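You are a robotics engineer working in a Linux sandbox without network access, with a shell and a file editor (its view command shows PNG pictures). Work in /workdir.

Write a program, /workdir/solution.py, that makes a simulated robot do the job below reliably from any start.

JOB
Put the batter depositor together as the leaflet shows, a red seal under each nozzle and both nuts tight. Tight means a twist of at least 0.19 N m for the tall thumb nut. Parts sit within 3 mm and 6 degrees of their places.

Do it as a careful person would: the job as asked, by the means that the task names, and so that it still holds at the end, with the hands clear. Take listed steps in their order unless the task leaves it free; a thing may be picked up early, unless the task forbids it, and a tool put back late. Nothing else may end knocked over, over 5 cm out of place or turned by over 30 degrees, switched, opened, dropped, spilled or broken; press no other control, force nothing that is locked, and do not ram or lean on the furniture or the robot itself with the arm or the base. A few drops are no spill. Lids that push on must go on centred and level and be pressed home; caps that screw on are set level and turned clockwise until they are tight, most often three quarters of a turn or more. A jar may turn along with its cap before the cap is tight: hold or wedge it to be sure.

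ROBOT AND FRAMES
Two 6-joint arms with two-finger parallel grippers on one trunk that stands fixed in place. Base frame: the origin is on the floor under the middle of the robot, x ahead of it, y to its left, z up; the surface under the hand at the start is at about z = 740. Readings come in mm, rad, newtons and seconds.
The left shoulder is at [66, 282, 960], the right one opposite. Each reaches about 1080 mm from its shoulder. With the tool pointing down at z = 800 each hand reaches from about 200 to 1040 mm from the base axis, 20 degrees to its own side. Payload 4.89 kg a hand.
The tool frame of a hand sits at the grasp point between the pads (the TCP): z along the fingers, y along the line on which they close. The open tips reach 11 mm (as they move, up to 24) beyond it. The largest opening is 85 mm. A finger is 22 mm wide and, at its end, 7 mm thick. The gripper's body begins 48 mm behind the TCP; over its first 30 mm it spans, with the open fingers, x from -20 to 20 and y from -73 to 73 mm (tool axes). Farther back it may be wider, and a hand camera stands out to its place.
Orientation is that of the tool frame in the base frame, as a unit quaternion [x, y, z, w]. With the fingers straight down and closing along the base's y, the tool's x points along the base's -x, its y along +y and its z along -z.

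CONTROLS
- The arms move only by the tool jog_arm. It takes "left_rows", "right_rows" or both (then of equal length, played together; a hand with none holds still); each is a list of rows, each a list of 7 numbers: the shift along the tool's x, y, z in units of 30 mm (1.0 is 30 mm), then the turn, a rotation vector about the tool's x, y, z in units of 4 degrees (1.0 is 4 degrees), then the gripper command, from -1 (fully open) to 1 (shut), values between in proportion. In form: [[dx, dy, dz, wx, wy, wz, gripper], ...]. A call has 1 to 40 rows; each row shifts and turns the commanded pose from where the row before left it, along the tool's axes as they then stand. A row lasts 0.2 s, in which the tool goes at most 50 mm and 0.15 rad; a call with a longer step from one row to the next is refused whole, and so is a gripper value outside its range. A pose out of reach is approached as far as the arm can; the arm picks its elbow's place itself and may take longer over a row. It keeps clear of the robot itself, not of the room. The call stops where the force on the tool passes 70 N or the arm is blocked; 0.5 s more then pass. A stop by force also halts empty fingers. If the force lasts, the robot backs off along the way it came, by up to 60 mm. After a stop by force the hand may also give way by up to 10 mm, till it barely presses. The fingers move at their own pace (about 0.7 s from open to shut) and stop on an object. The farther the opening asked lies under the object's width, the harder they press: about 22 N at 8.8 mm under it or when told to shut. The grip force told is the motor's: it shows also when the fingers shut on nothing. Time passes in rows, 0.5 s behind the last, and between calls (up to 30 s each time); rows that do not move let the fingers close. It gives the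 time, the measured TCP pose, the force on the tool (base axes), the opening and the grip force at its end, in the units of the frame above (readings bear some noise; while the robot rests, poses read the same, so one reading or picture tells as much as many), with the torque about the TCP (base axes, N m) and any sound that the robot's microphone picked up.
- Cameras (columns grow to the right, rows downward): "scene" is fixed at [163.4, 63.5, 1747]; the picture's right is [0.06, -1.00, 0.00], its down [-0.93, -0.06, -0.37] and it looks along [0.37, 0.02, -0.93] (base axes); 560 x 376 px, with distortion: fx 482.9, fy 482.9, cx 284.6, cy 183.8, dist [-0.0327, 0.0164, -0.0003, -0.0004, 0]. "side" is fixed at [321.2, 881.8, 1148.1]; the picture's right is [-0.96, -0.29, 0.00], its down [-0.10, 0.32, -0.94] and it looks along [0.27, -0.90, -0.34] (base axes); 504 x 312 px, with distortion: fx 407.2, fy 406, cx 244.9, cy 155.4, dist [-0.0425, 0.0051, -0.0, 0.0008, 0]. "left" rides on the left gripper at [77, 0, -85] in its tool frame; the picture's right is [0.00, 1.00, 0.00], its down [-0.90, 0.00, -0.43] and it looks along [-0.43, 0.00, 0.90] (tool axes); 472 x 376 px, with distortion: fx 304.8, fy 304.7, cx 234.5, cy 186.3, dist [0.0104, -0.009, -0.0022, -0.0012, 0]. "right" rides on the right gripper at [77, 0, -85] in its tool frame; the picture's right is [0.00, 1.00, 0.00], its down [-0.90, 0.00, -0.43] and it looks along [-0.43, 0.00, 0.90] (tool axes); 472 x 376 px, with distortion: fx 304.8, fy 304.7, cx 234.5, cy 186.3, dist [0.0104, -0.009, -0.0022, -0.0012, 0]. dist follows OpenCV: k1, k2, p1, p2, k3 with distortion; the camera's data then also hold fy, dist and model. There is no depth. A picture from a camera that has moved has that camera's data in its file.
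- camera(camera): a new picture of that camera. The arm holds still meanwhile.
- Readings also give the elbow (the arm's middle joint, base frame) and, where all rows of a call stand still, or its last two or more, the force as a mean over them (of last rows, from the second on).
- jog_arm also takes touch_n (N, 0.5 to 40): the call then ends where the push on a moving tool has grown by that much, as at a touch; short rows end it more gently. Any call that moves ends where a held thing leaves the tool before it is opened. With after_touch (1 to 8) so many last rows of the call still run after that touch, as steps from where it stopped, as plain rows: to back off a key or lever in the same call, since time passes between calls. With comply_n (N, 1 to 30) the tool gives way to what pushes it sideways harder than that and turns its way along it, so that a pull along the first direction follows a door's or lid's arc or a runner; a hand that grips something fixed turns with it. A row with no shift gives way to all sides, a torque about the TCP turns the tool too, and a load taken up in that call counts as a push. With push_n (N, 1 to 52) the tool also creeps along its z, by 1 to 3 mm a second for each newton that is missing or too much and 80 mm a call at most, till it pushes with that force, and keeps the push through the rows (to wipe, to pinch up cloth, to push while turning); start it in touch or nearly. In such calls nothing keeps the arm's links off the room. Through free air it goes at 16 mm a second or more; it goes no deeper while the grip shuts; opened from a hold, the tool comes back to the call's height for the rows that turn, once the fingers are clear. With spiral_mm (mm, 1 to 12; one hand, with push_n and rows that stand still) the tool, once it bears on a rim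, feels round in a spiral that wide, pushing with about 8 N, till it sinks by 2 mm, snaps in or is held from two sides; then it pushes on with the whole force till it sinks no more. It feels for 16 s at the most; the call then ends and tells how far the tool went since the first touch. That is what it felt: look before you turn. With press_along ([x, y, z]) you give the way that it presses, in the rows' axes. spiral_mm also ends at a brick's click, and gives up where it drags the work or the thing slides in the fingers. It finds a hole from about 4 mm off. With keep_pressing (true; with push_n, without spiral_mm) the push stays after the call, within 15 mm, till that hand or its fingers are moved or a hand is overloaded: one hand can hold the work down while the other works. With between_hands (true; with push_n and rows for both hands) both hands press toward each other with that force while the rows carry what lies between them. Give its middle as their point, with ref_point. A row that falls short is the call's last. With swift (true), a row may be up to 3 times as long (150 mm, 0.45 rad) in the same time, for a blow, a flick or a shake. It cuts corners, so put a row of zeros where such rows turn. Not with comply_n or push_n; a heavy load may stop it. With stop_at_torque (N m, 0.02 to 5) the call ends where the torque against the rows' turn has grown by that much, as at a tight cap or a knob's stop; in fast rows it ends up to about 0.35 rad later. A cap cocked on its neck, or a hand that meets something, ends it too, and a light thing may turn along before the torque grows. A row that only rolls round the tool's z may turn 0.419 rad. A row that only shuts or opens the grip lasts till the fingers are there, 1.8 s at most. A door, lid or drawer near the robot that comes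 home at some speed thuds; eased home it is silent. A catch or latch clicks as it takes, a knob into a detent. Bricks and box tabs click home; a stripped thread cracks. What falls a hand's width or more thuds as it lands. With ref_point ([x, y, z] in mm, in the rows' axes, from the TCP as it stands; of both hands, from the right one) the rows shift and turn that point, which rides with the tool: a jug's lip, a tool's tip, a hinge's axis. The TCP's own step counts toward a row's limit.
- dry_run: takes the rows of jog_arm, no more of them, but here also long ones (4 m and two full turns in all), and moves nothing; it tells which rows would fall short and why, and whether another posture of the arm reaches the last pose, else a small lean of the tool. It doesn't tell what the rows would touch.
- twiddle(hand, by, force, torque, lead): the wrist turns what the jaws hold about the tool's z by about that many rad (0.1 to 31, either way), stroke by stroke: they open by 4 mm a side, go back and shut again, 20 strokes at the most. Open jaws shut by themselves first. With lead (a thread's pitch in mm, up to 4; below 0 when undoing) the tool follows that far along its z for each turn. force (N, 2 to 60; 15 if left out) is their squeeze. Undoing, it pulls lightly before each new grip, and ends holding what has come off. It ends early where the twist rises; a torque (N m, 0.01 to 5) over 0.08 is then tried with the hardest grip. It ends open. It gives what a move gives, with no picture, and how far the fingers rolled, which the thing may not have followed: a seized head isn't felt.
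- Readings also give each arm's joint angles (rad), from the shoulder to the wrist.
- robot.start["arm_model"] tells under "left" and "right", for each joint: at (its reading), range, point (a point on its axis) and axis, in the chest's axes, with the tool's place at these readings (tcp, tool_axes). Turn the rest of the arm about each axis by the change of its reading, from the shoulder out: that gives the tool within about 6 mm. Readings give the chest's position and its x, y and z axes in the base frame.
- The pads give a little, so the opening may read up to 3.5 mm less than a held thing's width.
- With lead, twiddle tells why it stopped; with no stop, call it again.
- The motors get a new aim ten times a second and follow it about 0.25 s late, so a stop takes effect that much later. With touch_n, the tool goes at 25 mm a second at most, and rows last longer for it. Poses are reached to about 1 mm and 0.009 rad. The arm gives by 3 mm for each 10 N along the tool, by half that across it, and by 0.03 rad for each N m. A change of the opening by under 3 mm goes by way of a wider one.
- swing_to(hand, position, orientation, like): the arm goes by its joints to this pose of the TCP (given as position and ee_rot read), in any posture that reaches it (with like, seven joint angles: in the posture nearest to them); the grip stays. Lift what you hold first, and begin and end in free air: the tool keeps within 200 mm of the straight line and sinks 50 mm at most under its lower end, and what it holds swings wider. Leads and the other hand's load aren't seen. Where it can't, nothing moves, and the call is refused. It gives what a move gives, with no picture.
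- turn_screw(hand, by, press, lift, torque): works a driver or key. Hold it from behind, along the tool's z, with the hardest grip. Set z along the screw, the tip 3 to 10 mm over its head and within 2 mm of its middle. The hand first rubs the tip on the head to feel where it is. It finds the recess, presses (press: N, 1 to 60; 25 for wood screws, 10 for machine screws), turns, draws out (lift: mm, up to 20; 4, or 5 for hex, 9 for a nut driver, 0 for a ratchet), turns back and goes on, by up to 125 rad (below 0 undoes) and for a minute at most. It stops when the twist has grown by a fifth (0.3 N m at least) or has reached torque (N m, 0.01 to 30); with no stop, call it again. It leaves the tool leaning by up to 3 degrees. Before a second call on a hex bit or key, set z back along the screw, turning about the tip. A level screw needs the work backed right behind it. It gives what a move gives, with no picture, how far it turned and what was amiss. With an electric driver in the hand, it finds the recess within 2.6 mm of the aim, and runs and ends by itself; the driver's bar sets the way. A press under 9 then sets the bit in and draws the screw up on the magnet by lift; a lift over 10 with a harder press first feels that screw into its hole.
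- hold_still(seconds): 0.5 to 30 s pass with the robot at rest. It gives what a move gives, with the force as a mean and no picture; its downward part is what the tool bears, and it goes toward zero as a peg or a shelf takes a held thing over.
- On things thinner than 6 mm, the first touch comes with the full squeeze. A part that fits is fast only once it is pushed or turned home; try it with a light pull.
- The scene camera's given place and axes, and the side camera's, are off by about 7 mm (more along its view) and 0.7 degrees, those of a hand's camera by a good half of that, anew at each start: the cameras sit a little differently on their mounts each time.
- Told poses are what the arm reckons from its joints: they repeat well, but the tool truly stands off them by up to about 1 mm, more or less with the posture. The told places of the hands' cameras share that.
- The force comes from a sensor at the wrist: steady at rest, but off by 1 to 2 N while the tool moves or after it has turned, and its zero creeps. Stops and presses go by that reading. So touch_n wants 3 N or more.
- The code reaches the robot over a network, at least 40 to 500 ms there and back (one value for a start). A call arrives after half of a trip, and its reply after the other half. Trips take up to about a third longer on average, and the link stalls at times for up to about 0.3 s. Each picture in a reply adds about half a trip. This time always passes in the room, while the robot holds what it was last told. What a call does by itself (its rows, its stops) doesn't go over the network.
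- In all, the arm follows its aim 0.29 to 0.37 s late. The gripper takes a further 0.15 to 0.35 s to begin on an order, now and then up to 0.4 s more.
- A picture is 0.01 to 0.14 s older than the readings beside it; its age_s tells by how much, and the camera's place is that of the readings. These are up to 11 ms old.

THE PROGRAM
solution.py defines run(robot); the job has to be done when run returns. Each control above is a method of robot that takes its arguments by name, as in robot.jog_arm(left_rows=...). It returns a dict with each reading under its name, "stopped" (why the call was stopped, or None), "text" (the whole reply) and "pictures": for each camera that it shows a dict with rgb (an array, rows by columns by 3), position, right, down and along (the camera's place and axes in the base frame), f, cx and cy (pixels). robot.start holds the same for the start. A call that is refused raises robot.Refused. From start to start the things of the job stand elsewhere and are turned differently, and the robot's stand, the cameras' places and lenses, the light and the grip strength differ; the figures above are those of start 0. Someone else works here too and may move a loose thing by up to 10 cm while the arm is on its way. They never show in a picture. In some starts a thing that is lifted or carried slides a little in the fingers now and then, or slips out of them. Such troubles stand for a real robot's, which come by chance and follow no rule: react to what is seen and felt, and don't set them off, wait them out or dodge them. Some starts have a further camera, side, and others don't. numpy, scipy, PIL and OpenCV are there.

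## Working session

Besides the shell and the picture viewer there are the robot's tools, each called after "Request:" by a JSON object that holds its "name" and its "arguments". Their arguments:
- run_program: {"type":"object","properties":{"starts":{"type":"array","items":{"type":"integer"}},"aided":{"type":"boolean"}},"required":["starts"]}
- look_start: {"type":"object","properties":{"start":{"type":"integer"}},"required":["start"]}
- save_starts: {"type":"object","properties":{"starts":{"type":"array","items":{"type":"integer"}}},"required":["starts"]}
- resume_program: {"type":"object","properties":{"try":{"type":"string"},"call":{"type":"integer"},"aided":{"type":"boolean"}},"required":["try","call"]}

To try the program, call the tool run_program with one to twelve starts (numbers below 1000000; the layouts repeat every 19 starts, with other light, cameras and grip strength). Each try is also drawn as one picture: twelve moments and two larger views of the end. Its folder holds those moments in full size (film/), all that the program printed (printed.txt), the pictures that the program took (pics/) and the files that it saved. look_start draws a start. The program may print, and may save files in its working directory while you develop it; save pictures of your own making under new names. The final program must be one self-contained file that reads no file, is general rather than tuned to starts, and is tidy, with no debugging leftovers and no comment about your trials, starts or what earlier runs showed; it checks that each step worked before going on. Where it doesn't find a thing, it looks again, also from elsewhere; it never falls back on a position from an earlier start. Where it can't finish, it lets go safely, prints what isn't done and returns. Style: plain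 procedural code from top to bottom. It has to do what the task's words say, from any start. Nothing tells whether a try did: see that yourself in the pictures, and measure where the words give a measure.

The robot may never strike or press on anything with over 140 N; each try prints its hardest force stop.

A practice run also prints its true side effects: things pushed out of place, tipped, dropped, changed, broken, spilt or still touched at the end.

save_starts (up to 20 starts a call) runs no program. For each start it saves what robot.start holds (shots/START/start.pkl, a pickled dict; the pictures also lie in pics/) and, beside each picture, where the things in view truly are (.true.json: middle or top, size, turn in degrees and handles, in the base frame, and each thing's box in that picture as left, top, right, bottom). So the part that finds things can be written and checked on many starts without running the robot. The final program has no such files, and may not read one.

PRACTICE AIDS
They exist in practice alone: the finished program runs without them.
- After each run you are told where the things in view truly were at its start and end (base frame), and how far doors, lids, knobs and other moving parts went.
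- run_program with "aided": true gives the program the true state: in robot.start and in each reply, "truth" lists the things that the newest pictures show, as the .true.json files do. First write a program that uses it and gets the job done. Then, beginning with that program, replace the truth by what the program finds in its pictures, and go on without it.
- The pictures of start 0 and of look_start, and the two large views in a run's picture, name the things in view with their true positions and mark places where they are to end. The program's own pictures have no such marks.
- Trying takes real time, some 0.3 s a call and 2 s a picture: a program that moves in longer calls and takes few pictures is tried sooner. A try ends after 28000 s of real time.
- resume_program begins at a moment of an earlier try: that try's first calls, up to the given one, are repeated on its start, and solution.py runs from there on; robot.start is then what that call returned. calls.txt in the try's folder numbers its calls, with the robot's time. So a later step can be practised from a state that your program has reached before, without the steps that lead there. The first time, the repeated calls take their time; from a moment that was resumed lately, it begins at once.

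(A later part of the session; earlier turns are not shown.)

```bash
cd /workdir; cat src/20_vision.py; cat src/30_find.py
```

```text
# ---------------------------------------------------------------- pictures

def tip_reach(width):
    """How far the finger tips reach beyond the grasp point at this opening."""
    return np.sqrt(57.15 ** 2 - (width / 2 - 5.9) ** 2) - 33.0


def camera_pose(view):
    return view['told'] @ state['mount'][view['hand']]


def project(view, points):
    local = apply(inverse(camera_pose(view)), points)
    depth = np.maximum(local[..., 2], 1.0)
    x, y = np.clip(local[..., 0] / depth, -1.6, 1.6), np.clip(local[..., 1] / depth, -1.6, 1.6)
    k1, k2, p1, p2, k3 = view['dist']
    r2 = x * x + y * y
    radial = 1 + r2 * (k1 + r2 * (k2 + r2 * k3))
    bent = np.stack([x * radial + 2 * p1 * x * y + p2 * (r2 + 2 * x * x),
                     y * radial + p1 * (r2 + 2 * y * y) + 2 * p2 * x * y], axis=-1)
    return bent * view['focal'] + view['centre']


def sample(image, pixels):
    spots = pixels.reshape(-1, pixels.shape[-2], 2).astype(np.float32)
    return cv2.remap(image, spots, None, cv2.INTER_LINEAR).reshape(pixels.shape[:-1] + image.shape[2:])


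def mask_out(view, points):
    """The view without what lies behind the hull of these points."""
    hull = cv2.convexHull(np.round(project(view, points)).astype(np.int32))
    return {**view, 'free': cv2.fillConvexPoly(view['free'].copy(), hull, 0)}


def make_view(hand, picture, tool_pose, width):
    """A picture in linear light, relative to the table's colour, with the fingers masked."""
    axes = Rotation.from_matrix(np.array([picture[k] for k in ('right', 'down', 'along')]).T)
    view = {'hand': hand, 'tool': tool_pose, 'told': frame(picture['position'], axes.as_matrix()),
            'focal': np.array([picture['f'], picture.get('fy', picture['f'])]),
            'centre': np.array([picture['cx'], picture['cy']]), 'dist': picture.get('dist', np.zeros(5))}
    light = cv2.GaussianBlur((picture['rgb'].astype(np.float32) / 255) ** 2.2, (0, 0), 0.7)
    view['free'] = np.pad(np.ones_like(light[3:-3, 3:-3, 0]), 3)
    tip, margin = tip_reach(width), 0.7 if hand in state['calibrated'] else 5.0
    for side, (half, inner, outer, back, front) in itertools.product((1, -1), FINGER):
        box = itertools.product((-half - margin, half + margin),
                                (side * (width / 2 + inner - margin), side * (width / 2 + outer + margin)),
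                                (tip - back, tip - front + margin))
        view = mask_out(view, apply(tool_pose, list(box)))
    free, (red, green, blue) = view['free'] > 0, np.moveaxis(light, 2, 0)
    wood = free & (red > 1.05 * green) & (red < 2.2 * green) & (green > 1.1 * blue) & (red > 1.45 * blue)
    if wood.mean() > 0.3 or not state['wood'][hand]:
        state['wood'][hand].append(np.median(light[wood if wood.mean() > 0.1 else free], axis=0))
    light /= np.median(state['wood'][hand], axis=0)
    view.update(light=light, log=np.log(light + 0.03), hue=np.log(light + 0.008),
                level=cv2.GaussianBlur(light.mean(axis=2), (0, 0), 1.5) + 0.1,
                slope_x=cv2.Sobel(light, -1, 1, 0, scale=1 / 8), slope_y=cv2.Sobel(light, -1, 0, 1, scale=1 / 8))
    return view


# ---------------------------------------------------------------- matching models to pictures

def outline(view, kind, pose):
    """The edge points of a part that show from this camera: places, outward normals, tones."""
    model, profile = model_of(kind), PROFILES.get(kind.split()[-1])
    eye = apply(inverse(pose), camera_pose(view)[:3, 3])
    sight = unit(eye - model[:, :3])
    faces = np.array([model[:, 6:9], model[:, 9:12]])
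    facing = np.sum(sight * faces, axis=2)
    mirrored_rise = (2 * facing[..., None] * faces - sight) @ pose[2, :3]
    first, second = np.where(model[:, 13] == SHEEN, np.minimum(facing, mirrored_rise), facing)
    shown = np.where(model[:, 13] == BORDER, first > 0.2, first * second < 0)
    model, sight = model[shown], sight[shown]
    normals = unit(np.cross(model[:, 3:6], sight))
    normals *= np.sign(np.sum(normals * (model[:, 9:12] + model[:, 6:9] * (model[:, 13:] != BORDER)), axis=1))[:, None]
    if profile:
        radii, heights = np.array(profile, float).T
        steps, outermost = np.arange(-30.5, 31), model[:, 13:] == SILHOUETTE
        rays = (model[:, :3] + 0.5 * normals * outermost)[:, None] + sight[:, None] * steps[:, None]
        inside = np.hypot(rays[..., 0], rays[..., 1]) < np.interp(rays[..., 2], heights, radii, 0, 0) - 0.1
        clear = ~np.any(inside & ((steps > 0) | outermost), axis=1)
        model, normals = model[clear], normals[clear]
    return apply(pose, model[:, :3]), normals @ pose[:3, :3].T, model[:, 12].astype(int)


def agreement(views, kind, pose, shifts=np.zeros((1, 3)), least=0.7):
    """How well the pictures show the part at each shift from this pose, from 0 to 1.

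    Where less than the share `least` of its edges is in sight, the rest counts against it.
    """
    total, seen, full = np.zeros(len(shifts)), np.zeros(len(shifts)), 1
    for view in views:
        points, normals, tones = outline(view, kind, pose)
        if not len(points):
            continue
        weights = TONE_WEIGHTS[tones]
        across = unit((normals @ camera_pose(view)[:3, :3])[:, :2])
        pixels = project(view, points + shifts[:, None])
        dx, dy = (np.sum(sample(view[k], pixels) * weights, axis=-1) for k in ('slope_x', 'slope_y'))
        floor = 0.03 * sample(view['level'], pixels) + 1e-6
        fall, power = -(dx * across[:, 0] + dy * across[:, 1]), dx * dx + dy * dy
        edge = np.where(tones == ANY, 2 * fall * fall - power, fall * np.abs(fall)) / (power + floor * floor)
        inner = np.sum(sample(view['hue'], pixels - 1.5 * across) * weights, axis=-1)
        free = sample(view['free'], pixels) > 0.99
        total += np.sum(free * edge * np.clip(0.5 + 3 * (inner - TONE_LEVELS[tones]), 0, 1), axis=1)
        seen += free.sum(axis=1)
        full = max(full, len(points))
    return total / np.maximum(seen, least * full)


def best_match(views, kind, poses, shifts, least=0.7):
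    scores = np.array([agreement(views, kind, pose, shifts, least) for pose in poses])
    which, where = np.unravel_index(scores.argmax(), scores.shape)
    return shifted(poses[which], shifts[where]), scores.max()


def edge_offsets(view, points, across, tones, reach):
    """For each edge point, how many pixels outward the edge is seen, and how distinctly."""
    steps = np.arange(-reach - 0.75, reach + 1, 0.5)
    pixels = project(view, points)[:, None] + across[:, None] * steps[:, None]
    slope = (sample(view['slope_x'], pixels) * across[:, :1, None]
             + sample(view['slope_y'], pixels) * across[:, 1:, None])
    fall = -np.sum(slope * TONE_WEIGHTS[tones][:, None], axis=-1)
    fall[tones == ANY] = np.abs(fall[tones == ANY])
    rows = np.arange(len(points))
    peak = 2 + np.argmax((fall * np.exp(-0.5 * (steps / reach) ** 2))[:, 2:-2], axis=1)
    before, top, after = (fall[rows, peak + k] for k in (-2, 0, 2))
    offsets = steps[peak] + np.clip(0.5 * (after - before) / np.maximum(2 * top - before - after, 1e-6), -1, 1)
    strength = np.clip(top / (0.06 * sample(view['level'], pixels)[rows, peak] + 1e-6), 0, 1)
    return offsets, strength * (top >= np.maximum(before, after)) * (sample(view['free'], pixels).min(axis=1) > 0.99)


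def refine(views, kind, pose, freedom, axes=np.eye(3), pivot=None, reaches=(4, 3, 2, 2, 2)):
    """Draws the model onto the edges seen.

    `freedom` tells how far the part may have moved along, and turned about, the given axes.
    """
    pivot = pose[:3, 3] if pivot is None else pivot
    spread = np.concatenate([freedom[:3], np.radians(freedom[3:]), np.full(len(TONE_LEVELS), 0.3)])
    change, moved = np.zeros(len(spread)), pose
    for reach in reaches:
        rows, offsets, strengths = [], [], []
        for view in views:
            points, normals, tones = outline(view, kind, moved)
            if not len(points):
                continue
            camera = camera_pose(view)
            across = (normals @ camera[:3, :3])[:, :2]
            depth = np.maximum(apply(inverse(camera), points)[:, 2], 1.0)
            gain = normals * (view['focal'][0] / depth / np.linalg.norm(across, axis=1))[:, None]
            rows.append(np.hstack([gain @ axes, np.cross(points - pivot, gain) @ axes,
                                   np.eye(len(TONE_LEVELS))[tones]]) * spread)
            offset, strength = edge_offsets(view, points, unit(across), tones, reach)
            offsets.append(offset)
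            strengths.append(strength)
        if not rows:
            break
        rows, strengths = np.vstack(rows), np.concatenate(strengths)
        wanted = np.concatenate(offsets) + rows[:, :6] @ change[:6]
        for scale in (reach, reach / 2, reach / 4):
            weighted = rows.T * strengths / (1 + ((wanted - rows @ change) / scale) ** 2)
            change = np.linalg.solve(weighted @ rows + np.eye(len(spread)), weighted @ wanted)
        shift, spin = (change * spread)[:6].reshape(2, 3) @ axes.T
        moved = frame(pivot + shift, Rotation.from_rotvec(spin).as_matrix()) @ frame(-pivot) @ pose
    return moved


def in_sight(views, point):
    return [view for view in views if sample(view['free'], project(view, [point]))[0] > 0.99]


def blobs(view, tone, height, radius, threshold):
    """Places at this height above the table where a patch of the tone stands out, the clearest first."""
    step, half = 2.0, 200
    eye = camera_pose(view)
    middle = eye[:3, 3] + eye[:3, 2] * (TABLE + height - eye[2, 3]) / min(eye[2, 2], -0.5)
    middle[2] = TABLE + height
    places = (middle + grid(X, half * step, Y, half * step, step)).reshape(2 * half + 1, -1, 3)
    pixels = project(view, places)
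    shade = sample(view['log'] @ TONE_WEIGHTS[tone], pixels)
    inner, outer = (cv2.GaussianBlur(shade, (0, 0), k * radius / step) for k in (0.55, 1.2))
    contrast = (inner - outer) * (sample(view['free'], pixels) > 0.99) * (inner > TONE_LEVELS[tone] - 0.3)
    peaks = (contrast > threshold) & (contrast == cv2.dilate(contrast, np.ones((11, 11))))
    return places[peaks][np.argsort(-contrast[peaks])][:40]


# ---------------------------------------------------------------- finding things on the table

# The patch that gives each thing away: tone, height, radius, least contrast.
MARKS = {'seal': (RED, 6, 17, 0.12), 'pin': (YELLOW, 26, 9, 0.25), 'nozzle': (GREY, 3, 20, 0.03),
         'nut': (DARK, 20, 14, 0.3), 'block': (HOLE, 22, 3.5, 0.15), 'valve': (HOLE, 12, 4.2, 0.15),
         'plate': (ON_BLUE, 6, 11, 0.2)}
COUNTS = {'valve': 1, 'plate': 1, 'block': 1, 'seal': 4, 'pin': 1, 'nut': 2, 'nozzle': 4}
FLAT = np.array([10, 10, 0, 0, 0, 5.0])


def guesses(view, kind):
    """Rough poses at which this picture may show such a thing standing on the table."""
    marks = {(HOLE, *mouth(x), 0.25) for x in PORTS} if kind == 'body' else [MARKS[kind]]
    places = np.vstack([blobs(view, *mark) for mark in marks]) * [1, 1, 0] + TABLE * Z
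    if kind not in ('body', 'valve', 'plate'):
        return [frame(place) for place in places]
    poses = []
    for a, b in itertools.permutations(places, 2):
        if abs(np.linalg.norm(b - a) - 84) < 6 and np.linalg.norm(places - (a + b) / 2, axis=1).min() < 4:
            middle = (a + b) / 2 + 21 * unit(b - a)
            poses += [frame(middle, turn(Z, heading(b - a) + flip)) for flip in ((0, 180) if kind == 'valve' else (0,))]
    return poses


def support(views, kind, pose):
    """How well the three best pictures show the thing near this pose."""
    near = in_sight(views, apply(pose, model_of(kind)[:, :3].mean(axis=0)))
    return np.mean(sorted(best_match([view], kind, [pose], grid(X, 3, Y, 3, 1))[1] for view in near)[-3:] or 0)


def sightings(views, kind):
    """All things of this kind that the pictures show, as (score, pose), the best first."""
    rough = [best_match([view], kind, [guess], grid(X, 12, Y, 12, 1.5)) for view in views for guess in guesses(view, kind)]
    found = []
    for pose, score in sorted(rough, key=lambda item: -item[1]):
        if score > 0.25 and all(distance(pose, other) > 15 for _, other in found):
            found.append((support(views, kind, pose), refine(in_sight(views, pose[:3, 3]), kind, pose, FLAT)))
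    return sorted(found, key=lambda item: -item[0])


def find_leaflet(views):
    lean = turn(Y, -LEAFLET_LEAN)
    pose, _ = best_match(views, 'leaflet', [frame([860, -60, TABLE + 2], lean)], grid(X, 180, Y, 260, 4))
    pose = refine(views, 'leaflet', pose, FLAT)
    return pose, agreement(views, 'leaflet', pose)[0]


def find_body(views):
    """Keeps the body's pose if the pictures bear it out, and finds it anew if not."""
    options = []
    for (_, sighted), slip in itertools.product(sightings(views, 'body')[:3], (-42, 0, 42)):
        pose = sighted @ frame(slip * X, turn(Z, 0 if sighted[1, 0] > 0 else 180))
        options.append((support(views, 'body', pose), refine(views, 'body', pose, FLAT)))
    if state['body'] is not None:
        options.append((support(views, 'body', state['body']) + 0.1, state['body']))
    score, pose = max(options, key=lambda option: option[0], default=(0, None))
    if score < 0.45:
        raise RuntimeError('the body is not in sight')
    state['body'] = pose


def solve_mount(hand, views, body):
    """Finds how the hand's camera really sits, from pictures of the four spigots.

    Returns the misfit in pixels and the body's pose as this arm reckons it.
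    """
    mouths = np.array([[x, 0, SPIGOT_TOP] for x in PORTS])

    def unpack(values):
        state['mount'][hand] = frame(values[:3], Rotation.from_rotvec(values[3:6], degrees=True).as_matrix())
        return shifted(body @ frame(rotation=turn(Z, values[9])), values[6:9])

    def misfit(values, seen):
        places = apply(unpack(values), mouths)
        errors = [project(view, places[k]) - pixel for view, k, pixel in seen]
        return np.concatenate([*errors, values[:3] / 40, values[3:6] / 4, values[8:9] / 4])

    values, error = np.zeros(10), np.inf
    for reach in (18, 3):
        pose, seen = unpack(values), []
        near = [pose @ frame(up * Z, turn(Z, yaw)) for up in (-7, 0, 7) for yaw in (-1.5, 0, 1.5)]
        for view in views:
            match, _ = best_match([view], 'mouths', near, grid(X, reach, Y, reach, 1.0))
            for k, place in enumerate(apply(match, mouths)):
                hole, _ = best_match([view], 'spigot', [frame(place)], grid(X, 5, Y, 5, 0.5))
                hole = refine([view], 'spigot', hole, np.array([5, 5, 0, 0, 0, 0.0]), reaches=(2, 2))
                if agreement([view], 'spigot', hole, least=1)[0] > 0.7:
                    seen.append((view, k, project(view, hole[:3, 3])))
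        if len(seen) < 3 * len(views):
            return np.inf, unpack(np.zeros(10))
        result = least_squares(misfit, values, args=(seen,), loss='soft_l1', f_scale=0.3)
        values, error = result.x, np.percentile(np.abs(result.fun), 90)
    return error, unpack(values)


# ---------------------------------------------------------------- checks from close by

def locate(view, kind, pose):
    pose, _ = best_match([view], kind, [pose], grid(X, 9, Y, 9, 1), 0.4)
    pose = refine([view], kind, pose, FLAT)
    return pose, agreement([view], kind, pose, least=0.4)[0]


def check_body(views):
    """Whether the body is still in its place, which it then corrects.

    Nozzles have some play on the spigots, so a small shift of all four is not taken for the body's.
    """
    body = shifted(state['body'], Z * (state['calibrated'][views[0]['hand']] - state['body'][2, 3]))
    pose, _ = best_match(views, 'mouths', [body], grid(X, 4, Y, 4, 1), 0.25)
    pose = refine(views, 'mouths', pose, np.array([2, 2, 0, 0, 0, 0.1 * len(views) ** 2]))
    if agreement(views, 'mouths', pose, least=0.25)[0] < 0.55:
        return False
    covered = all(('nozzle', x) in state['fitted'] for x in PORTS)
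    state['body'] = body if covered and distance(pose, body) < 1.5 and angle_between(pose, body) < 0.6 else pose
    return True


def seen_in_hand(view):
    """The held part's pose in the tool's frame. It can have slid and turned between the pads since the last look."""
    held = state['held']
    model, pose, axes = 'loose ' + held['kind'], view['tool'] @ held['pose'], view['tool'][:3, :3]
    pivot = apply(view['tool'], 18 * Z)
    slides = grid(axes[:, 0], 6, axes[:, 2], 10, 1)
    options = []
    for angle in np.arange(-3, 4) * (5 if held['kind'] in PROFILES else 2):
        turned = frame(pivot, turn(axes[:, 1], angle)) @ frame(-pivot) @ pose
        scores = agreement([view], model, turned, slides, 0.3) - np.abs(slides @ axes) @ [0.04, 0, 0.02] - 0.015 * abs(angle)
        options.append((scores.max(), shifted(turned, slides[scores.argmax()])))
    seen = refine([view], model, max(options, key=lambda option: option[0])[1], np.array([1, 0.3, 1.5, 0, 2, 0]), axes, pivot)
    points = outline(view, model, pose)[0]
    before, after = project(view, points), project(view, apply(seen @ inverse(pose), points))
    moves = np.abs(after - before)[sample(view['free'], before) > 0.99, 1]
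    return inverse(view['tool']) @ seen if np.sum(moves > 2.5) > 0.25 * len(moves) else held['pose']


def measure_seat(views, kind, seat):
    model, pose = 'handle' if kind == 'valve' else 'loose ' + kind, state['body'] @ seat
    freedom = {'valve': [3, 0.5, 0.3, 0, 0, 0], 'plate': [0.5, 0.5, 3, 1, 1, 0.3]}.get(kind, [0.6, 0.6, 1.5, 0, 0, 0])
    found = refine(views, model, pose, np.array(freedom), pose[:3, :3])
    return agreement(views, kind if kind == 'plate' else model, found, least=0.4)[0], np.abs(apply(inverse(pose) @ found, SOLIDS[kind]) - SOLIDS[kind]).max()


def seen_in_place(views, kind, seat):
    score, off = measure_seat(views, kind, seat)
    return score > 0.4 and off < 2.8
```

```bash
cd /workdir; cat src/40_motion.py
```

```text
# ---------------------------------------------------------------- reach and room

def slab(x0, x1, half_width, heights, step=6.0):
    xs, ys = (np.linspace(a, b, int((b - a) / step) + 2) for a, b in ((x0, x1), (-half_width, half_width)))
    return np.array(list(itertools.product(xs, ys, heights)))


SOLIDS = {kind: np.vstack([spokes(16) * r + Z * z for r, z in profile]) for kind, profile in PROFILES.items()}
SOLIDS.update(
    valve=np.vstack([slab(-124, VALVE_TIP, 7, (0, 12)), slab(-154, -124, 13, (0, 14, 28))]),
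    plate=slab(-124, 124, 19, (0, 8)),
    block=slab(-25, 25, 25, (8, 22)),
    leaflet=slab(0, 325, 212, (0,), 12),
    body=np.vstack([slab(-132, 132, 58, (3,)), slab(-128, 128, 40, (22,), 10), slab(-124, 124, 22, (42, 57, DECK)),
                    slab(-72, 72, 9, (SPIGOT_TOP,)), *(spokes(6) * 3 + [x, 0, STUD_TOP] for x in STUDS)]))


def obstacles(but=None):
    """Points on everything that is known to stand on the table."""
    things = [(thing['kind'], thing['pose']) for thing in state['things'] if thing is not but]
    if state['body'] is not None:
        things += [('body', state['body'])] + [(kind, state['body'] @ seat) for (kind, _), seat in state['fitted'].items()]
    return np.vstack([np.zeros((1, 3))] + [apply(pose, SOLIDS[kind]) for kind, pose in things])


def pointing(yaw, pitch=0.0, roll=0.0):
    """The tool pointing down; with pitch, its fingers lean toward the heading `yaw`."""
    return turn(Z, yaw) @ turn(Y, -pitch) @ turn(X, roll) @ np.diag([-1.0, 1.0, -1.0])


def arm_points(hand, pose):
    """The arm's heading, and the places of its two last wrist joints and of the forearm's end."""
    wrist = pose[:3, 3] - 242 * pose[:3, 2]
    ray = wrist - SHOULDER * [1, SIDE[hand], 1]
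    azimuth = heading(ray) + SIDE[hand] * np.degrees(np.arcsin(134 / max(np.hypot(*ray[:2]), 134)))
    sideways = turn(Z, azimuth) @ Y
    knuckle = wrist - 100 * unit(np.cross(pose[:3, 2], sideways))
    return azimuth, wrist, knuckle, knuckle - sideways * (ray @ sideways)


def posture(hand, pose):
    """The arm's stretch from the shoulder to the forearm's end, its heading, and the wrist's roll."""
    azimuth, wrist, knuckle, forearm = arm_points(hand, pose)
    forward = unit(wrist - knuckle)
    roll = np.degrees(np.arctan2(np.cross(forward, pose[:3, 0]) @ pose[:3, 2], -forward @ pose[:3, 0]))
    return np.linalg.norm(forearm - SHOULDER * [1, SIDE[hand], 1]), azimuth, roll


def clearance(hand, pose, width, points, load=None, between_fingers=0.0):
    """The gap from these points to the hand, the wrist and the load (points in the tool's frame)."""
    tip, half = tip_reach(width), width / 2
    points = np.vstack([points[np.linalg.norm(points - pose[:3, 3], axis=1) < 380], np.zeros(3)])
    local = apply(inverse(pose), points)
    folded = np.column_stack([local[:, 0], np.abs(local[:, 1]), local[:, 2]])
    boxes = [(folded, (-11, between_fingers / 2, tip - 38), (11, half + 7.5, tip)),
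             (folded, (-9, between_fingers / 2, tip - 38), (9, half + 14, tip - 12)),
             (folded, (-20, 0, -60), (20, half + 32, tip - 38)),
             (folded, (-20, 0, -105), (20, 62 + half / 4, -42)),
             (folded, (-45, 0, -300), (45, 45, -70)),
             (folded, (40, 0, -130), (108, 24, -72))]
    if load is not None:
        boxes.append((local, load.min(axis=0), load.max(axis=0)))
    gaps = [np.linalg.norm(np.maximum(np.maximum(low - p, p - high), 0), axis=1).min() for p, low, high in boxes]
    gaps += [min(np.linalg.norm(points - joint, axis=1).min(), joint[2] - TABLE) - 70 for joint in arm_points(hand, pose)[1:]]
    return min(gaps)


def reachable(hand, pose):
    stretch, _, roll = posture(hand, pose)
    return 150 < stretch < 800 and abs(roll) < 165


def within_reach(hand, pose):
    """The pose, drawn toward the shoulder as far as the arm needs."""
    for _ in range(60):
        stretch, azimuth, _ = posture(hand, pose)
        if stretch < 800:
            break
        pose = shifted(pose, turn(Z, azimuth) @ X * -5)
    return pose


def between(hand, start, end, step):
    """Poses from start to end, eased at both ends, turning the way that the wrist allows."""
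    ends = []
    for pose in (start, end):
        axis = np.cross(-Z, pose[:3, 2])
        lean = unit(axis) * np.degrees(np.arctan2(np.linalg.norm(axis), -pose[2, 2]))
        near = sum(posture(hand, pose)[1:])
        yaw = near + wrapped(heading(turn(lean, -1) @ -pose[:3, 0]) - near)
        ends.append(np.concatenate([pose[:3, 3], lean, [yaw]]))
    span = ends[1] - ends[0]
    count = int(max(np.linalg.norm(span[:3]) / step, np.linalg.norm(span[3:]) / 6.5)) + 1
    shares = np.cumsum([0.4, *np.ones(count), 0.4] if count > 1 else [1.0])
    return [frame(v[:3], turn(v[3:6], 1) @ pointing(v[6])) for v in ends[0] + np.outer(shares / shares[-1], span)]


# ---------------------------------------------------------------- moving
# A step that goes wrong raises RuntimeError; the part's loop then clears up and tries again.

def note(reply):
    state['readings'].update(reply)
    return reply


def tool(hand):
    readings = state['readings']
    return frame(readings[hand + '_position'], Rotation.from_quat(readings[hand + '_ee_rot']).as_matrix())


def opening(hand):
    return state['readings'][hand + '_width']


def load_of(hand):
    """Points on what this hand holds, in the tool's frame, or None."""
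    held = state['held']
    return apply(held['pose'], SOLIDS[held['kind']]) if held and held['hand'] == hand else None


def jog(robot, hand, poses, **options):
    """Plays the poses as rows. Returns why the robot stopped early, or None."""
    rows, last = [], tool(hand)
    for pose in poses:
        step = inverse(last) @ pose
        rows.append(np.concatenate([step[:3, 3] / 30, Rotation.from_matrix(step[:3, :3]).as_rotvec(degrees=True) / 4,
                                    [np.clip(1 - state['asked'][hand] / 42.5, -1, 1)]]).tolist())
        last = pose
    for first in range(0, len(rows), 40):
        stopped = note(robot.jog_arm(**{hand + '_rows': rows[first:first + 40]}, **options))['stopped']
        if load_of(hand) is not None and opening(hand) < state['held']['width'] - 8:
            raise RuntimeError(f'the grip on the {state["held"]["kind"]} is lost')
        if stopped:
            return stopped
    return None


def set_fingers(robot, hand, width):
    if width != state['asked'][hand]:
        state['asked'][hand] = width
        jog(robot, hand, [tool(hand)] * 2)


def move(robot, hand, *goals):
    """Straight moves through free air. The last row is a short one, since the arm lands best after such a row."""
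    poses = [tool(hand)]
    for goal in goals:
        poses += between(hand, poses[-1], goal, 45 if load_of(hand) is None else 32)
    back = poses[-2][:3, 3] - poses[-1][:3, 3]
    poses.insert(-1, shifted(poses[-1], 4 * (unit(back) if np.linalg.norm(back) > 3 else Z)))
    stopped = jog(robot, hand, poses[1:])
    if stopped:
        raise RuntimeError(f'the {hand} arm stopped: {stopped}')


def feel(robot, hand, goal, limit, step=2.5):
    """A slow straight move that ends at a touch. Returns whether it was ended."""
    start = tool(hand)
    count = max(int(distance(start, goal) / step), 1)
    way = goal[:3, 3] - start[:3, 3]
    return jog(robot, hand, [shifted(goal, -way * k / count) for k in reversed(range(count))], touch_n=limit)


def travel(robot, hand, goal):
    """Up, across above whatever is in the way, and down to the goal."""
    start, points = tool(hand), obstacles()
    routes = []
    for height in (185, 230, 280, 340):
        ends = [within_reach(hand, shifted(pose, Z * max(TABLE + height - pose[2, 3], 0))) for pose in (start, goal)]
        gap = min(clearance(hand, pose, state['asked'][hand] or opening(hand), points, load_of(hand))
                  for pose in between(hand, *ends, 20))
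        routes.append((gap, ends))
        if gap > 15:
            break
    move(robot, hand, *max(routes, key=lambda route: route[0])[1], goal)


def park(robot, hand):
    rest = frame([380, 500 * SIDE[hand], TABLE + 330], pointing(0))
    if distance(tool(hand), rest) > 20:
        travel(robot, hand, rest)


def make_way(robot, hand):
    park(robot, HANDS[1 - HANDS.index(hand)])


# ---------------------------------------------------------------- looking

def look(robot, hand):
    return make_view(hand, robot.camera(camera=hand)['pictures'][hand], tool(hand), opening(hand))


def aimed_at(point, rotation, reach):
    return frame(point - rotation @ (LENS + GAZE * reach), rotation)


def scan(robot, offset=0.0):
    """Pictures of the whole table from both hands."""
    views = []
    for hand in HANDS:
        make_way(robot, hand)
        inner, outer = (60, 290) if hand == 'left' else (-160, -390)
        for x, y in ((440, inner), (630, inner), (810, inner), (810, outer), (630, outer), (440, outer)):
            goal = aimed_at(np.array([x - abs(offset), y + offset, TABLE + 420]), pointing(0, -15), 0)
            travel(robot, hand, within_reach(hand, goal))
            set_fingers(robot, hand, 85)
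            views.append(look(robot, hand))
    return views


def look_around(robot, hand, point, aims):
    """Pictures of the point. An aim is a swing from the body's front, a pitch, a roll and a distance."""
    make_way(robot, hand)
    if load_of(hand) is None:
        state['asked'][hand] = 85
    views = []
    for swing, pitch, roll, reach in aims:
        rotation = pointing(heading(state['body'][:3, 0]) - 90 - SIDE[hand] * swing, pitch, roll)
        travel(robot, hand, within_reach(hand, aimed_at(point, rotation, reach)))
        view = look(robot, hand)
        views.append(view if load_of(hand) is None else mask_out(view, apply(view['tool'], load_of(hand))))
    return views


def calibrate(robot, hand):
    views = look_around(robot, hand, apply(state['body'], SPIGOT_TOP * Z),
                        [(-80, 0, 0, 215), (0, 0, 25, 220), (0, 20, 0, 220), (0, 0, -25, 220),
                         (0, 0, 0, 330), (45, -10, 0, 215), (90, 20, 0, 230), (90, 0, 0, 205)])
    error, body = solve_mount(hand, views, state['body'])
    if error > 1.0:
        state['mount'][hand] = np.eye(4)
        raise RuntimeError(f'the {hand} camera does not see the body in one place')
    state['calibrated'][hand] = body[2, 3]
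    state['body'] = body


def inspect_body(robot):
    """Close pictures of the body from three sides. Follows it if it has been moved."""
    hand = state['held']['hand'] if state['held'] else 'left' if state['body'][1, 3] > 0 else 'right'
    for reach in (270, 400, 270):
        views = look_around(robot, hand, apply(state['body'], 100 * Z), [(0, 0, 24, reach), (0, 15, 0, reach), (0, 0, -24, reach)])
        if reach == 400:
            find_body(views)
        elif check_body(views):
            return views
    raise RuntimeError('the body is not seen clearly')


def on_free_table(pose, things):
    """Whether a loose part can stand here: in this job's area, and not inside another thing."""
    ahead, aside = pose[:2, 3] - state['leaflet'][:2, 3]
    if abs(aside) > 540 or (ahead > -5 and abs(aside) < 210):
        return False
    if np.all(np.abs(apply(inverse(state['body']), pose[:3, 3])[:2]) < (132, 58)):
        return False
    return all(np.linalg.norm((apply(thing['pose'], SOLIDS[thing['kind']]) - pose[:3, 3])[:, :2], axis=1).min() > 10
               for thing in things)


def survey(robot):
    """Finds the body, the leaflet and all loose parts, each time from other places; calibrates the cameras once."""
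    views = scan(robot, (0, 45, -45)[state['surveys'] % 3])
    state['surveys'] += 1
    find_body(views)
    for hand in HANDS:
        if hand not in state['calibrated']:
            calibrate(robot, hand)
    state['leaflet'] = find_leaflet([view for view in views if view['told'][0, 3] > 680])[0]
    state['things'] = find_things(views)


def find_things(views):
    things = [{'kind': 'leaflet', 'pose': state['leaflet']}]
    for kind in ('plate', 'valve', 'block', 'seal', 'pin', 'nut', 'nozzle'):
        loose = COUNTS[kind] - sum(fitted == kind for fitted, _ in state['fitted'])
        if loose:
            ranked = [(0.2 * (abs(pose[1, 3] - state['leaflet'][1, 3]) > 450) - score
                       + 0.2 * sum(distance(pose, other) < 12 for other in state['missed']), pose)
                      for score, pose in sightings(views, kind)
                      if score > (0.45 if kind == 'nozzle' else 0.8) and on_free_table(pose, things)]
            things += [{'kind': kind, 'pose': pose} for _, pose in sorted(ranked, key=lambda item: item[0])[:loose]]
    return things
```

```bash
cd /workdir; cat src/50_task.py
```

```text
# ---------------------------------------------------------------- picking up and setting down

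# How a part is gripped: its width there, the point of contact in its own frame, how far the
# finger tips pass that point, and the height in its frame below which they must not come.
GRIPS = {'valve': (14, (-30, 0, 6), 4.5, 1.2), 'pin': (16, (0, 0, 29), 9, 18.5), 'seal': (30, (0, 0, 5.5), 4, 1.2),
         'nozzle': (23.6, (0, 0, 13), 7.5, 5), 'plate': (38, (0, 0, 5.5), 4, 1.2), 'nut': (26, (0, 0, 23), 10, 6)}
TOPPLED_GRIPS = {**GRIPS, 'nozzle': (32, (0, 0, 2), 5, -99), 'seal': (30, (0, 0, 4), 5, -99)}
SPARE = 14.0
PITCHES = (-55, -45, -35, -20, 0, 8, 16, 24, 35)


def grip_of(kind, pose):
    return (GRIPS if tilt(pose) < 45 else TOPPLED_GRIPS)[kind]


def skew(tool_pose, pose):
    """The angle between the fingers and the part's way down onto its seat."""
    return 180 - tilt(inverse(tool_pose) @ pose)


def grasp_pose(kind, pose, rotation):
    """The tool's pose that takes the part as deep and as centrally as the table and the part allow."""
    width, contact, bite, shoulder = grip_of(kind, pose)
    floor = apply(pose, SOLIDS[kind])[:, 2].min() + 1.2
    offsets = grid(X, 8, Z, bite - 1.5, 0.5)
    tips = apply(pose, contact) + (offsets + bite * Z) @ rotation.T
    corners = np.array([tips + side * rotation[:, 0] for side in (11, -11)])
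    excess = np.maximum(floor - corners[..., 2], shoulder - apply(inverse(pose), corners)[..., 2]).max(axis=0)
    best = np.argmin(np.linalg.norm(offsets * [0.5, 0, 1], axis=1) + 100 * np.maximum(excess, 0))
    return frame(tips[best] - rotation[:, 2] * tip_reach(width), rotation)


def lie(kind, pose):
    """The heading of a part's length, and the turns from it at which the hand can take it."""
    if kind not in PROFILES:
        return heading(pose[:3, 0]), (0, 180)
    if 8 < tilt(pose) < 172:
        return heading(pose[:3, 2]), (0, 180)
    return 0, range(-180, 180, 15)


def plan_grasp(thing, seat):
    """The cost, hand, turn and pitch of the best way to take this thing to the seat."""
    kind, pose, points = thing['kind'], thing['pose'], obstacles(but=thing)
    along, turns = lie(kind, pose)
    above_seat = frame(apply(state['body'] @ seat, 90 * Z), pointing(0))
    options = []
    for hand, yaw, pitch in itertools.product(HANDS, turns, PITCHES):
        rotation = pointing(along + yaw, pitch)
        aslant = skew(frame(rotation=rotation), pose)
        if aslant > max(tilt(pose), 24) + 1:
            continue
        grasp = grasp_pose(kind, pose, rotation)
        if reachable(hand, grasp) and reachable(hand, shifted(grasp, 50 * Z)):
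            gap = clearance(hand, grasp, grip_of(kind, pose)[0] + SPARE, points)
            fit_hand = reachable(hand, above_seat) and (kind, hand) != ('valve', 'left')
            cost = (3 * max(15 - gap, 0) + 40 * max(4 - gap, 0) + 1.5 * aslant + (0 if fit_hand else 100)
                    + abs(wrapped(along + yaw + 60 * SIDE[hand])) / 20
                    - SIDE[hand] * np.clip(pose[1, 3] - state['body'][1, 3], -150, 150) / 15)
            if gap > 0:
                options.append((cost, hand, yaw, pitch))
    return min(options, default=(np.inf, None, 0, 0))


def squared_up(kind, in_hand, contact):
    """The part's pose in the tool's frame once the pads have centred it and turned it parallel to them."""
    axis, centre = in_hand[:3, 2], apply(in_hand, contact)
    across = unit(Y - axis * axis[1]) if kind in PROFILES else in_hand[:3, 1] * np.sign(in_hand[1, 1])
    return frame(centre * [1, 0, 1], Rotation.from_rotvec(np.cross(across, Y)).as_matrix()) @ frame(-centre) @ in_hand


def pick(robot, kind, seat):
    plans = [(plan_grasp(thing, seat), thing) for thing in state['things'] if thing['kind'] == kind]
    if not plans:
        raise RuntimeError(f'no loose {kind} is in sight')
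    (_, hand, yaw, pitch), thing = min(plans, key=lambda plan: plan[0][0])
    if hand is None:
        raise RuntimeError(f'no hand can get at the {kind}')
    width = grip_of(kind, thing['pose'])[0]
    make_way(robot, hand)
    state['asked'][hand] = width + SPARE
    grasp = grasp_pose(kind, thing['pose'], pointing(lie(kind, thing['pose'])[0] + yaw, pitch))
    travel(robot, hand, grasp @ frame(-45 * Z))
    pose, score = locate(look(robot, hand), kind if tilt(thing['pose']) < 8 else 'loose ' + kind, thing['pose'])
    if score < (0.45 if kind in PROFILES else 0.7):
        state['missed'].append(thing['pose'])
        raise RuntimeError(f'the {kind} is not where it was')
    grasp = grasp_pose(kind, pose, pointing(lie(kind, pose)[0] + yaw, pitch))
    move(robot, hand, grasp @ frame(-36 * Z))
    if feel(robot, hand, grasp, 6, 4):
        raise RuntimeError(f'the fingers met something beside the {kind}')
    set_fingers(robot, hand, 0)
    if not width - 5 < opening(hand) < width + 2:
        set_fingers(robot, hand, max(width, opening(hand)) + SPARE)
        raise RuntimeError(f'the fingers missed the {kind}')
    in_hand = squared_up(kind, inverse(tool(hand)) @ pose, grip_of(kind, pose)[1])
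    state['held'] = {'hand': hand, 'kind': kind, 'pose': in_hand, 'width': width, 'tries': 0}
    state['things'] = [other for other in state['things'] if other is not thing]


def let_go(robot):
    hand = state['held']['hand']
    set_fingers(robot, hand, state['held']['width'] + 12)
    state['held'] = None
    move(robot, hand, tool(hand) @ frame(-50 * Z))


def set_down(robot):
    """Puts the held part on a free spot of the table, as upright as the hand can turn it."""
    held, points = state['held'], obstacles()
    hand, axis = held['hand'], held['pose'][:3, 2]
    pitch = np.clip(np.degrees(np.arctan2(-axis[0], -axis[2])), PITCHES[0], PITCHES[-1])
    ends = np.vstack([load_of(hand), [[side, 0, tip_reach(held['width'])] for side in (11, -11)]])
    middle = np.array([state['leaflet'][0, 3] - 270, state['leaflet'][1, 3], TABLE])
    options = []
    for spot, yaw in itertools.product(middle + grid(X, 160, Y, 320, 32), range(-135, 180, 45)):
        rotation = pointing(yaw, pitch)
        pose = frame(spot - (ends @ rotation[2]).min() * Z, rotation)
        if reachable(hand, pose) and reachable(hand, shifted(pose, 60 * Z)):
            gap = clearance(hand, pose, held['width'] + 12, points, load_of(hand))
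            room = np.linalg.norm(points - spot, axis=1).min()
            options.append((10 * max(25 - gap, 0) + max(110 - room, 0) + abs(spot[1]) / 8
                            + abs(wrapped(yaw + 90 * SIDE[hand])) / 10, pose))
    pose = min(options, key=lambda option: option[0])[1]
    travel(robot, hand, shifted(pose, 25 * Z))
    feel(robot, hand, shifted(pose, -10 * Z), 4)
    let_go(robot)
    state['unsure'] = True


# ---------------------------------------------------------------- fitting the parts

# For each kind of part, in the leaflet's order: where along the body, how high, and how long its way in is.
SEATS = {'valve': ((0.0,), BORE_FLOOR, BODY_END + VALVE_TIP), 'pin': ((PIN_HOLE,), PIN_SEAT, 18),
         'seal': (PORTS, DECK, 16), 'nozzle': (PORTS[::-1], NOZZLE_SEAT, 8), 'plate': ((0.0,), PLATE_SEAT, 34),
         'nut': (STUDS, THREAD_START, 8)}


def seat_of(kind, x):
    return frame([x, 0, SEATS[kind][1]])


def plan_seat(seat):
    """The seat, turned about the upright so that the hand has room and its camera looks along the body."""
    held, points = state['held'], obstacles()
    hand, options = held['hand'], []
    across = heading(inverse(held['pose'])[:3, 1])
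    for spin in {'valve': (0,), 'plate': (0, 180)}.get(held['kind'], np.arange(0, 360, 45) - across):
        turned = seat @ frame(rotation=turn(Z, spin))
        pose = state['body'] @ turned @ inverse(held['pose'])
        if held['kind'] == 'valve' or reachable(hand, pose) and reachable(hand, shifted(pose, 60 * Z)):
            gap = clearance(hand, shifted(pose, 8 * Z), held['width'] + 12, points, between_fingers=held['width'])
            options.append((100 * max(3 - gap, 0) + 300 * abs(np.cos(np.radians(across + spin)))
                            + abs(wrapped(across + spin + 90 * SIDE[hand])), turned))
    if not options:
        raise RuntimeError(f'the {hand} hand does not reach the seat')
    return min(options, key=lambda option: option[0])[1]


def sight_seat(robot, seat, offset):
    """Holds the part near its seat and looks at both. Returns the tool's pose that has it seated."""
    held = state['held']
    hand = held['hand']
    travel(robot, hand, state['body'] @ shifted(seat, offset) @ inverse(held['pose']))
    view = look(robot, hand)
    held['pose'] = seen_in_hand(view)
    view = mask_out(view, apply(view['tool'], load_of(hand)))
    if held['kind'] == 'pin':
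        expected = state['body'] @ frame([PIN_HOLE, 0, BORE_FLOOR + 12])
        hole, score = locate(view, 'pin hole', expected)
        if score > 0.6:
            return shifted(state['body'] @ seat, hole[:3, 3] - expected[:3, 3]) @ inverse(held['pose'])
    elif check_body([view]):
        return state['body'] @ seat @ inverse(held['pose'])
    raise RuntimeError(f'the seat of the {held["kind"]} is not where it was')


def lower_onto(robot, seat):
    """Lowers the held part onto its seat, feeling for the way in if it meets a rim."""
    hand, kind = state['held']['hand'], state['held']['kind']
    depth = SEATS[kind][2]
    goal = sight_seat(robot, seat, (0, 50, 65) if kind == 'plate' else (0, 0, depth + 42))
    move(robot, hand, shifted(goal, Z * (depth + 20)), shifted(goal, Z * (depth + 6)))
    touched = feel(robot, hand, shifted(goal, -5 * Z), 5)
    for reach in (1.0, 1.6):
        if not touched or tool(hand)[2, 3] < goal[2, 3] + (1.0 if kind == 'plate' else 2.5):
            break
        here = tool(hand)
        down = (-here[2, :3]).tolist()
        if kind == 'plate':
            centre = here @ state['held']['pose']
            sways = [frame(rotation=turn(Z, 1.2 * reach * side)) for side in (1, -1)]
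            sways += [frame(1.5 * reach * way) for way in spokes(4)]
            poses = [pose for sway in sways for pose in [centre @ sway @ inverse(centre) @ here] * 3 + [here]]
            jog(robot, hand, poses + [here], push_n=4, press_along=down)
        else:
            jog(robot, hand, [here] * 3, push_n=8, spiral_mm=3.5 * reach, press_along=down)
    short = tool(hand)[2, 3] - goal[2, 3]
    if not touched or short > 4:
        move(robot, hand, shifted(tool(hand), Z * (depth + 20 - short)))
        raise RuntimeError(f'the {kind} does not go onto its seat')
    let_go(robot)


def slide_valve_in(robot, seat):
    """Finds the bore with the valve's tip and slides the valve in until the fingers near the body."""
    hand, depth = state['held']['hand'], SEATS['valve'][2]
    goal = sight_seat(robot, seat, (-60, 50, 80))
    way, aside = state['body'][:3, :2].T
    entry = shifted(goal, -way * depth)
    move(robot, hand, shifted(entry, -15 * way + 80 * Z), shifted(entry, -15 * way))
    for left, up in ((0, 0), (0, 3), (0, -3), (3, 0), (-3, 0), (0, 6), (0, -6)):
        aim = shifted(entry, left * aside + up * Z)
        move(robot, hand, shifted(aim, -8 * way))
        if not feel(robot, hand, shifted(aim, 15 * way), 4):
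            break
    else:
        move(robot, hand, shifted(entry, -20 * way))
        raise RuntimeError('the valve does not enter the bore')
    feel(robot, hand, shifted(aim, 155 * way), 7, 5)
    if (tool(hand) - entry)[:3, 3] @ way < 70:
        feel(robot, hand, shifted(aim, -20 * way), 15, 5)
        raise RuntimeError('the valve binds in the bore')
    let_go(robot)


def push_valve_home(robot):
    """Pushes a valve that sticks out of the bore home with the finger tips, if there is one."""
    hand, body = 'right', state['body']
    way, rotation = body[:3, 0], pointing(heading(body[:3, 0]))
    make_way(robot, hand)
    state['asked'][hand] = 85
    travel(robot, hand, within_reach(hand, aimed_at(apply(body, [-260, 0, DECK]), rotation, 290)))
    middle = shifted(body @ seat_of('valve', 0), -120 * way)
    valve, score = best_match([look(robot, hand)], 'handle', [middle], grid(way, 122, body[:3, 1], 4, 1))
    if score < 0.6:
        return
    out = -apply(inverse(body), valve[:3, 3])[0]
    home = frame(apply(body, [-154 - 11, 0, BORE_FLOOR + 2 + tip_reach(0)]), rotation)
    state['asked'][hand] = 4
    move(robot, hand, shifted(home, -way * (out + 18) + 70 * Z), shifted(home, -way * (out + 18)))
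    if not feel(robot, hand, shifted(home, -6 * way), 8, 5):
        feel(robot, hand, shifted(home, 2 * way), 4)
    state['asked'][hand] = 60
    move(robot, hand, shifted(tool(hand), -8 * way), shifted(tool(hand), -8 * way + 90 * Z))


def confirm(robot, hand, kind, seat):
    """Looks whether the part sits on its seat: from where the hand is and, in doubt, from three more sides."""
    if not seen_in_place([look(robot, hand)], kind, seat) and not seen_in_place(inspect_body(robot), kind, seat):
        raise RuntimeError(f'the {kind} is not seen on its seat')


def fit(robot, kind, x):
    """One try at getting a part of this kind onto its seat. It may only get as far as righting one."""
    seat = seat_of(kind, x)
    if state['held'] is None:
        pick(robot, kind, seat)
    held = state['held']
    hand = held['hand']
    held['tries'] += 1
    if held['tries'] > 2 or (kind, hand) == ('valve', 'left') or skew(np.eye(4), held['pose']) > (58 if kind == 'pin' else 32):
        set_down(robot)
        return
    if kind == 'valve':
        slide_valve_in(robot, seat)
        push_valve_home(robot)
    else:
        lower_onto(robot, plan_seat(seat))
    confirm(robot, hand, kind, seat)
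    state['fitted'][kind, x] = seat
    if kind == 'pin':
        push_valve_home(robot)


# ---------------------------------------------------------------- tightening

# The twist to tighten with (N m), and the one that has to do if the fingers slip before that.
TWISTS = (0.27, 0.21)
LEAD = 1.0


def turn_nut(robot, x, down_to):
    """Screws the nut down to this height, or until it has twice withstood the twist. Returns whether it has."""
    seat = state['fitted']['nut', x]
    hand = 'left' if (state['body'] @ seat)[1, 3] > 0 else 'right'
    rotation = pointing(heading(state['body'][:3, 0]) - 90 - 90 * SIDE[hand])
    make_way(robot, hand)
    state['asked'][hand] = 60
    travel(robot, hand, shifted(grasp_pose('nut', state['body'] @ seat, rotation), 45 * Z))
    confirm(robot, hand, 'nut', seat)
    grasp = grasp_pose('nut', state['body'] @ seat, rotation)
    make_way(robot, hand)
    set_fingers(robot, hand, GRIPS['nut'][0] + SPARE)
    travel(robot, hand, shifted(grasp, 30 * Z))
    if feel(robot, hand, grasp, 6, 4):
        raise RuntimeError('the fingers met something beside the nut')
    height, holds = seat[2, 3], 0
    while height > down_to + 0.1 and holds < 2:
        twist, limit = (TWISTS[0], max(down_to, NUT_SEAT - 1.2)) if height > NUT_SEAT - 1 else (TWISTS[1], down_to)
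        reply = note(robot.twiddle(hand=hand, by=min((height - limit) * 2 * np.pi / LEAD, 31), torque=twist, lead=LEAD))
        rolled, resisted = reply['fingers rolled'], 'rose to the torque' in reply['text']
        holds = 0 if not resisted else holds + 1 if rolled < 0.6 else 1
        height -= max(rolled, 0 if resisted else 1) * LEAD / (2 * np.pi)
        seat[2, 3] = max(height, NUT_SEAT)
    move(robot, hand, shifted(tool(hand), 50 * Z))
    return holds == 2


def run_nut_down(robot, x):
    """Brings the nut just short of the plate, so that tightening the other one cannot tip the plate."""
    turn_nut(robot, x, NUT_SEAT + 0.5)
    state['done'].add(('run down', x))


def tighten_nut(robot, x):
    if not turn_nut(robot, x, NUT_SEAT - 3):
        raise RuntimeError('a nut does not get tight')
    state['done'].add(('tight', x))


# ---------------------------------------------------------------- the job

TRIES = 8


def take_stock(robot, kind):
    """After a trouble: finds out what is held, where everything is, and which seats of this kind are filled."""
    note(robot.hold_still(seconds=1.0))
    held = state['held']
    if held is not None and opening(held['hand']) < min(held['width'] - 8, 8):
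        print(f'The {held["kind"]} has slipped out of the fingers.')
        state['held'] = None
    if state['held'] is not None:
        inspect_body(robot)
    else:
        first = state['leaflet'] is None
        survey(robot)
        if kind in SEATS and not first:
            views = inspect_body(robot)
            if kind == 'valve' and not any(thing['kind'] == kind for thing in state['things']):
                push_valve_home(robot)
                views = inspect_body(robot)
            state['fitted'].update({(kind, x): seat_of(kind, x) for x in SEATS[kind][0]
                                    if seen_in_place(views, kind, seat_of(kind, x))})
    state['unsure'] = False


def is_done(step):
    return step in state['fitted'] or step in state['done']


def carry_out(robot, step):
    kind, x = step
    for _ in range(TRIES):
        try:
            if state['unsure']:
                take_stock(robot, kind)
            if is_done(step):
                break
            if kind == 'run down':
                run_nut_down(robot, x)
            elif kind == 'tight':
                tighten_nut(robot, x)
            else:
                fit(robot, kind, x)
        except (RuntimeError, robot.Refused) as trouble:
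            print(f'Trouble: {trouble}.')
            state['unsure'] = True
    return is_done(step)


def run(robot):
    state.update(readings=dict(robot.start), mount={hand: np.eye(4) for hand in HANDS}, calibrated={},
                 wood={hand: [] for hand in HANDS}, asked={hand: 85 for hand in HANDS}, held=None, body=None,
                 leaflet=None, things=[], missed=[], fitted={}, done=set(), surveys=0, unsure=True)
    steps = [(kind, x) for kind in SEATS for x in SEATS[kind][0]]
    steps += [('run down', STUDS[1]), ('tight', STUDS[0]), ('tight', STUDS[1])]
    for step in steps:
        if not carry_out(robot, step):
            break
    try:
        if state['held'] is not None:
            set_down(robot)
        if all(is_done(step) for step in steps):
            views = inspect_body(robot)
            for (kind, x), seat in state['fitted'].items():
                if kind != 'seal' and not seen_in_place(views, kind, seat):
                    print(f'The last look does not confirm the {kind} at {x:+.0f} mm.')
        for hand in HANDS:
            park(robot, hand)
    except (RuntimeError, robot.Refused) as trouble:
        print(f'Trouble while finishing: {trouble}.')
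    undone = [f'{kind} at {x:+.0f} mm' for kind, x in steps if not is_done((kind, x))]
    print('Not done: ' + ', '.join(undone) + '.' if undone else 'The depositor is put together and both nuts are tight.')
```

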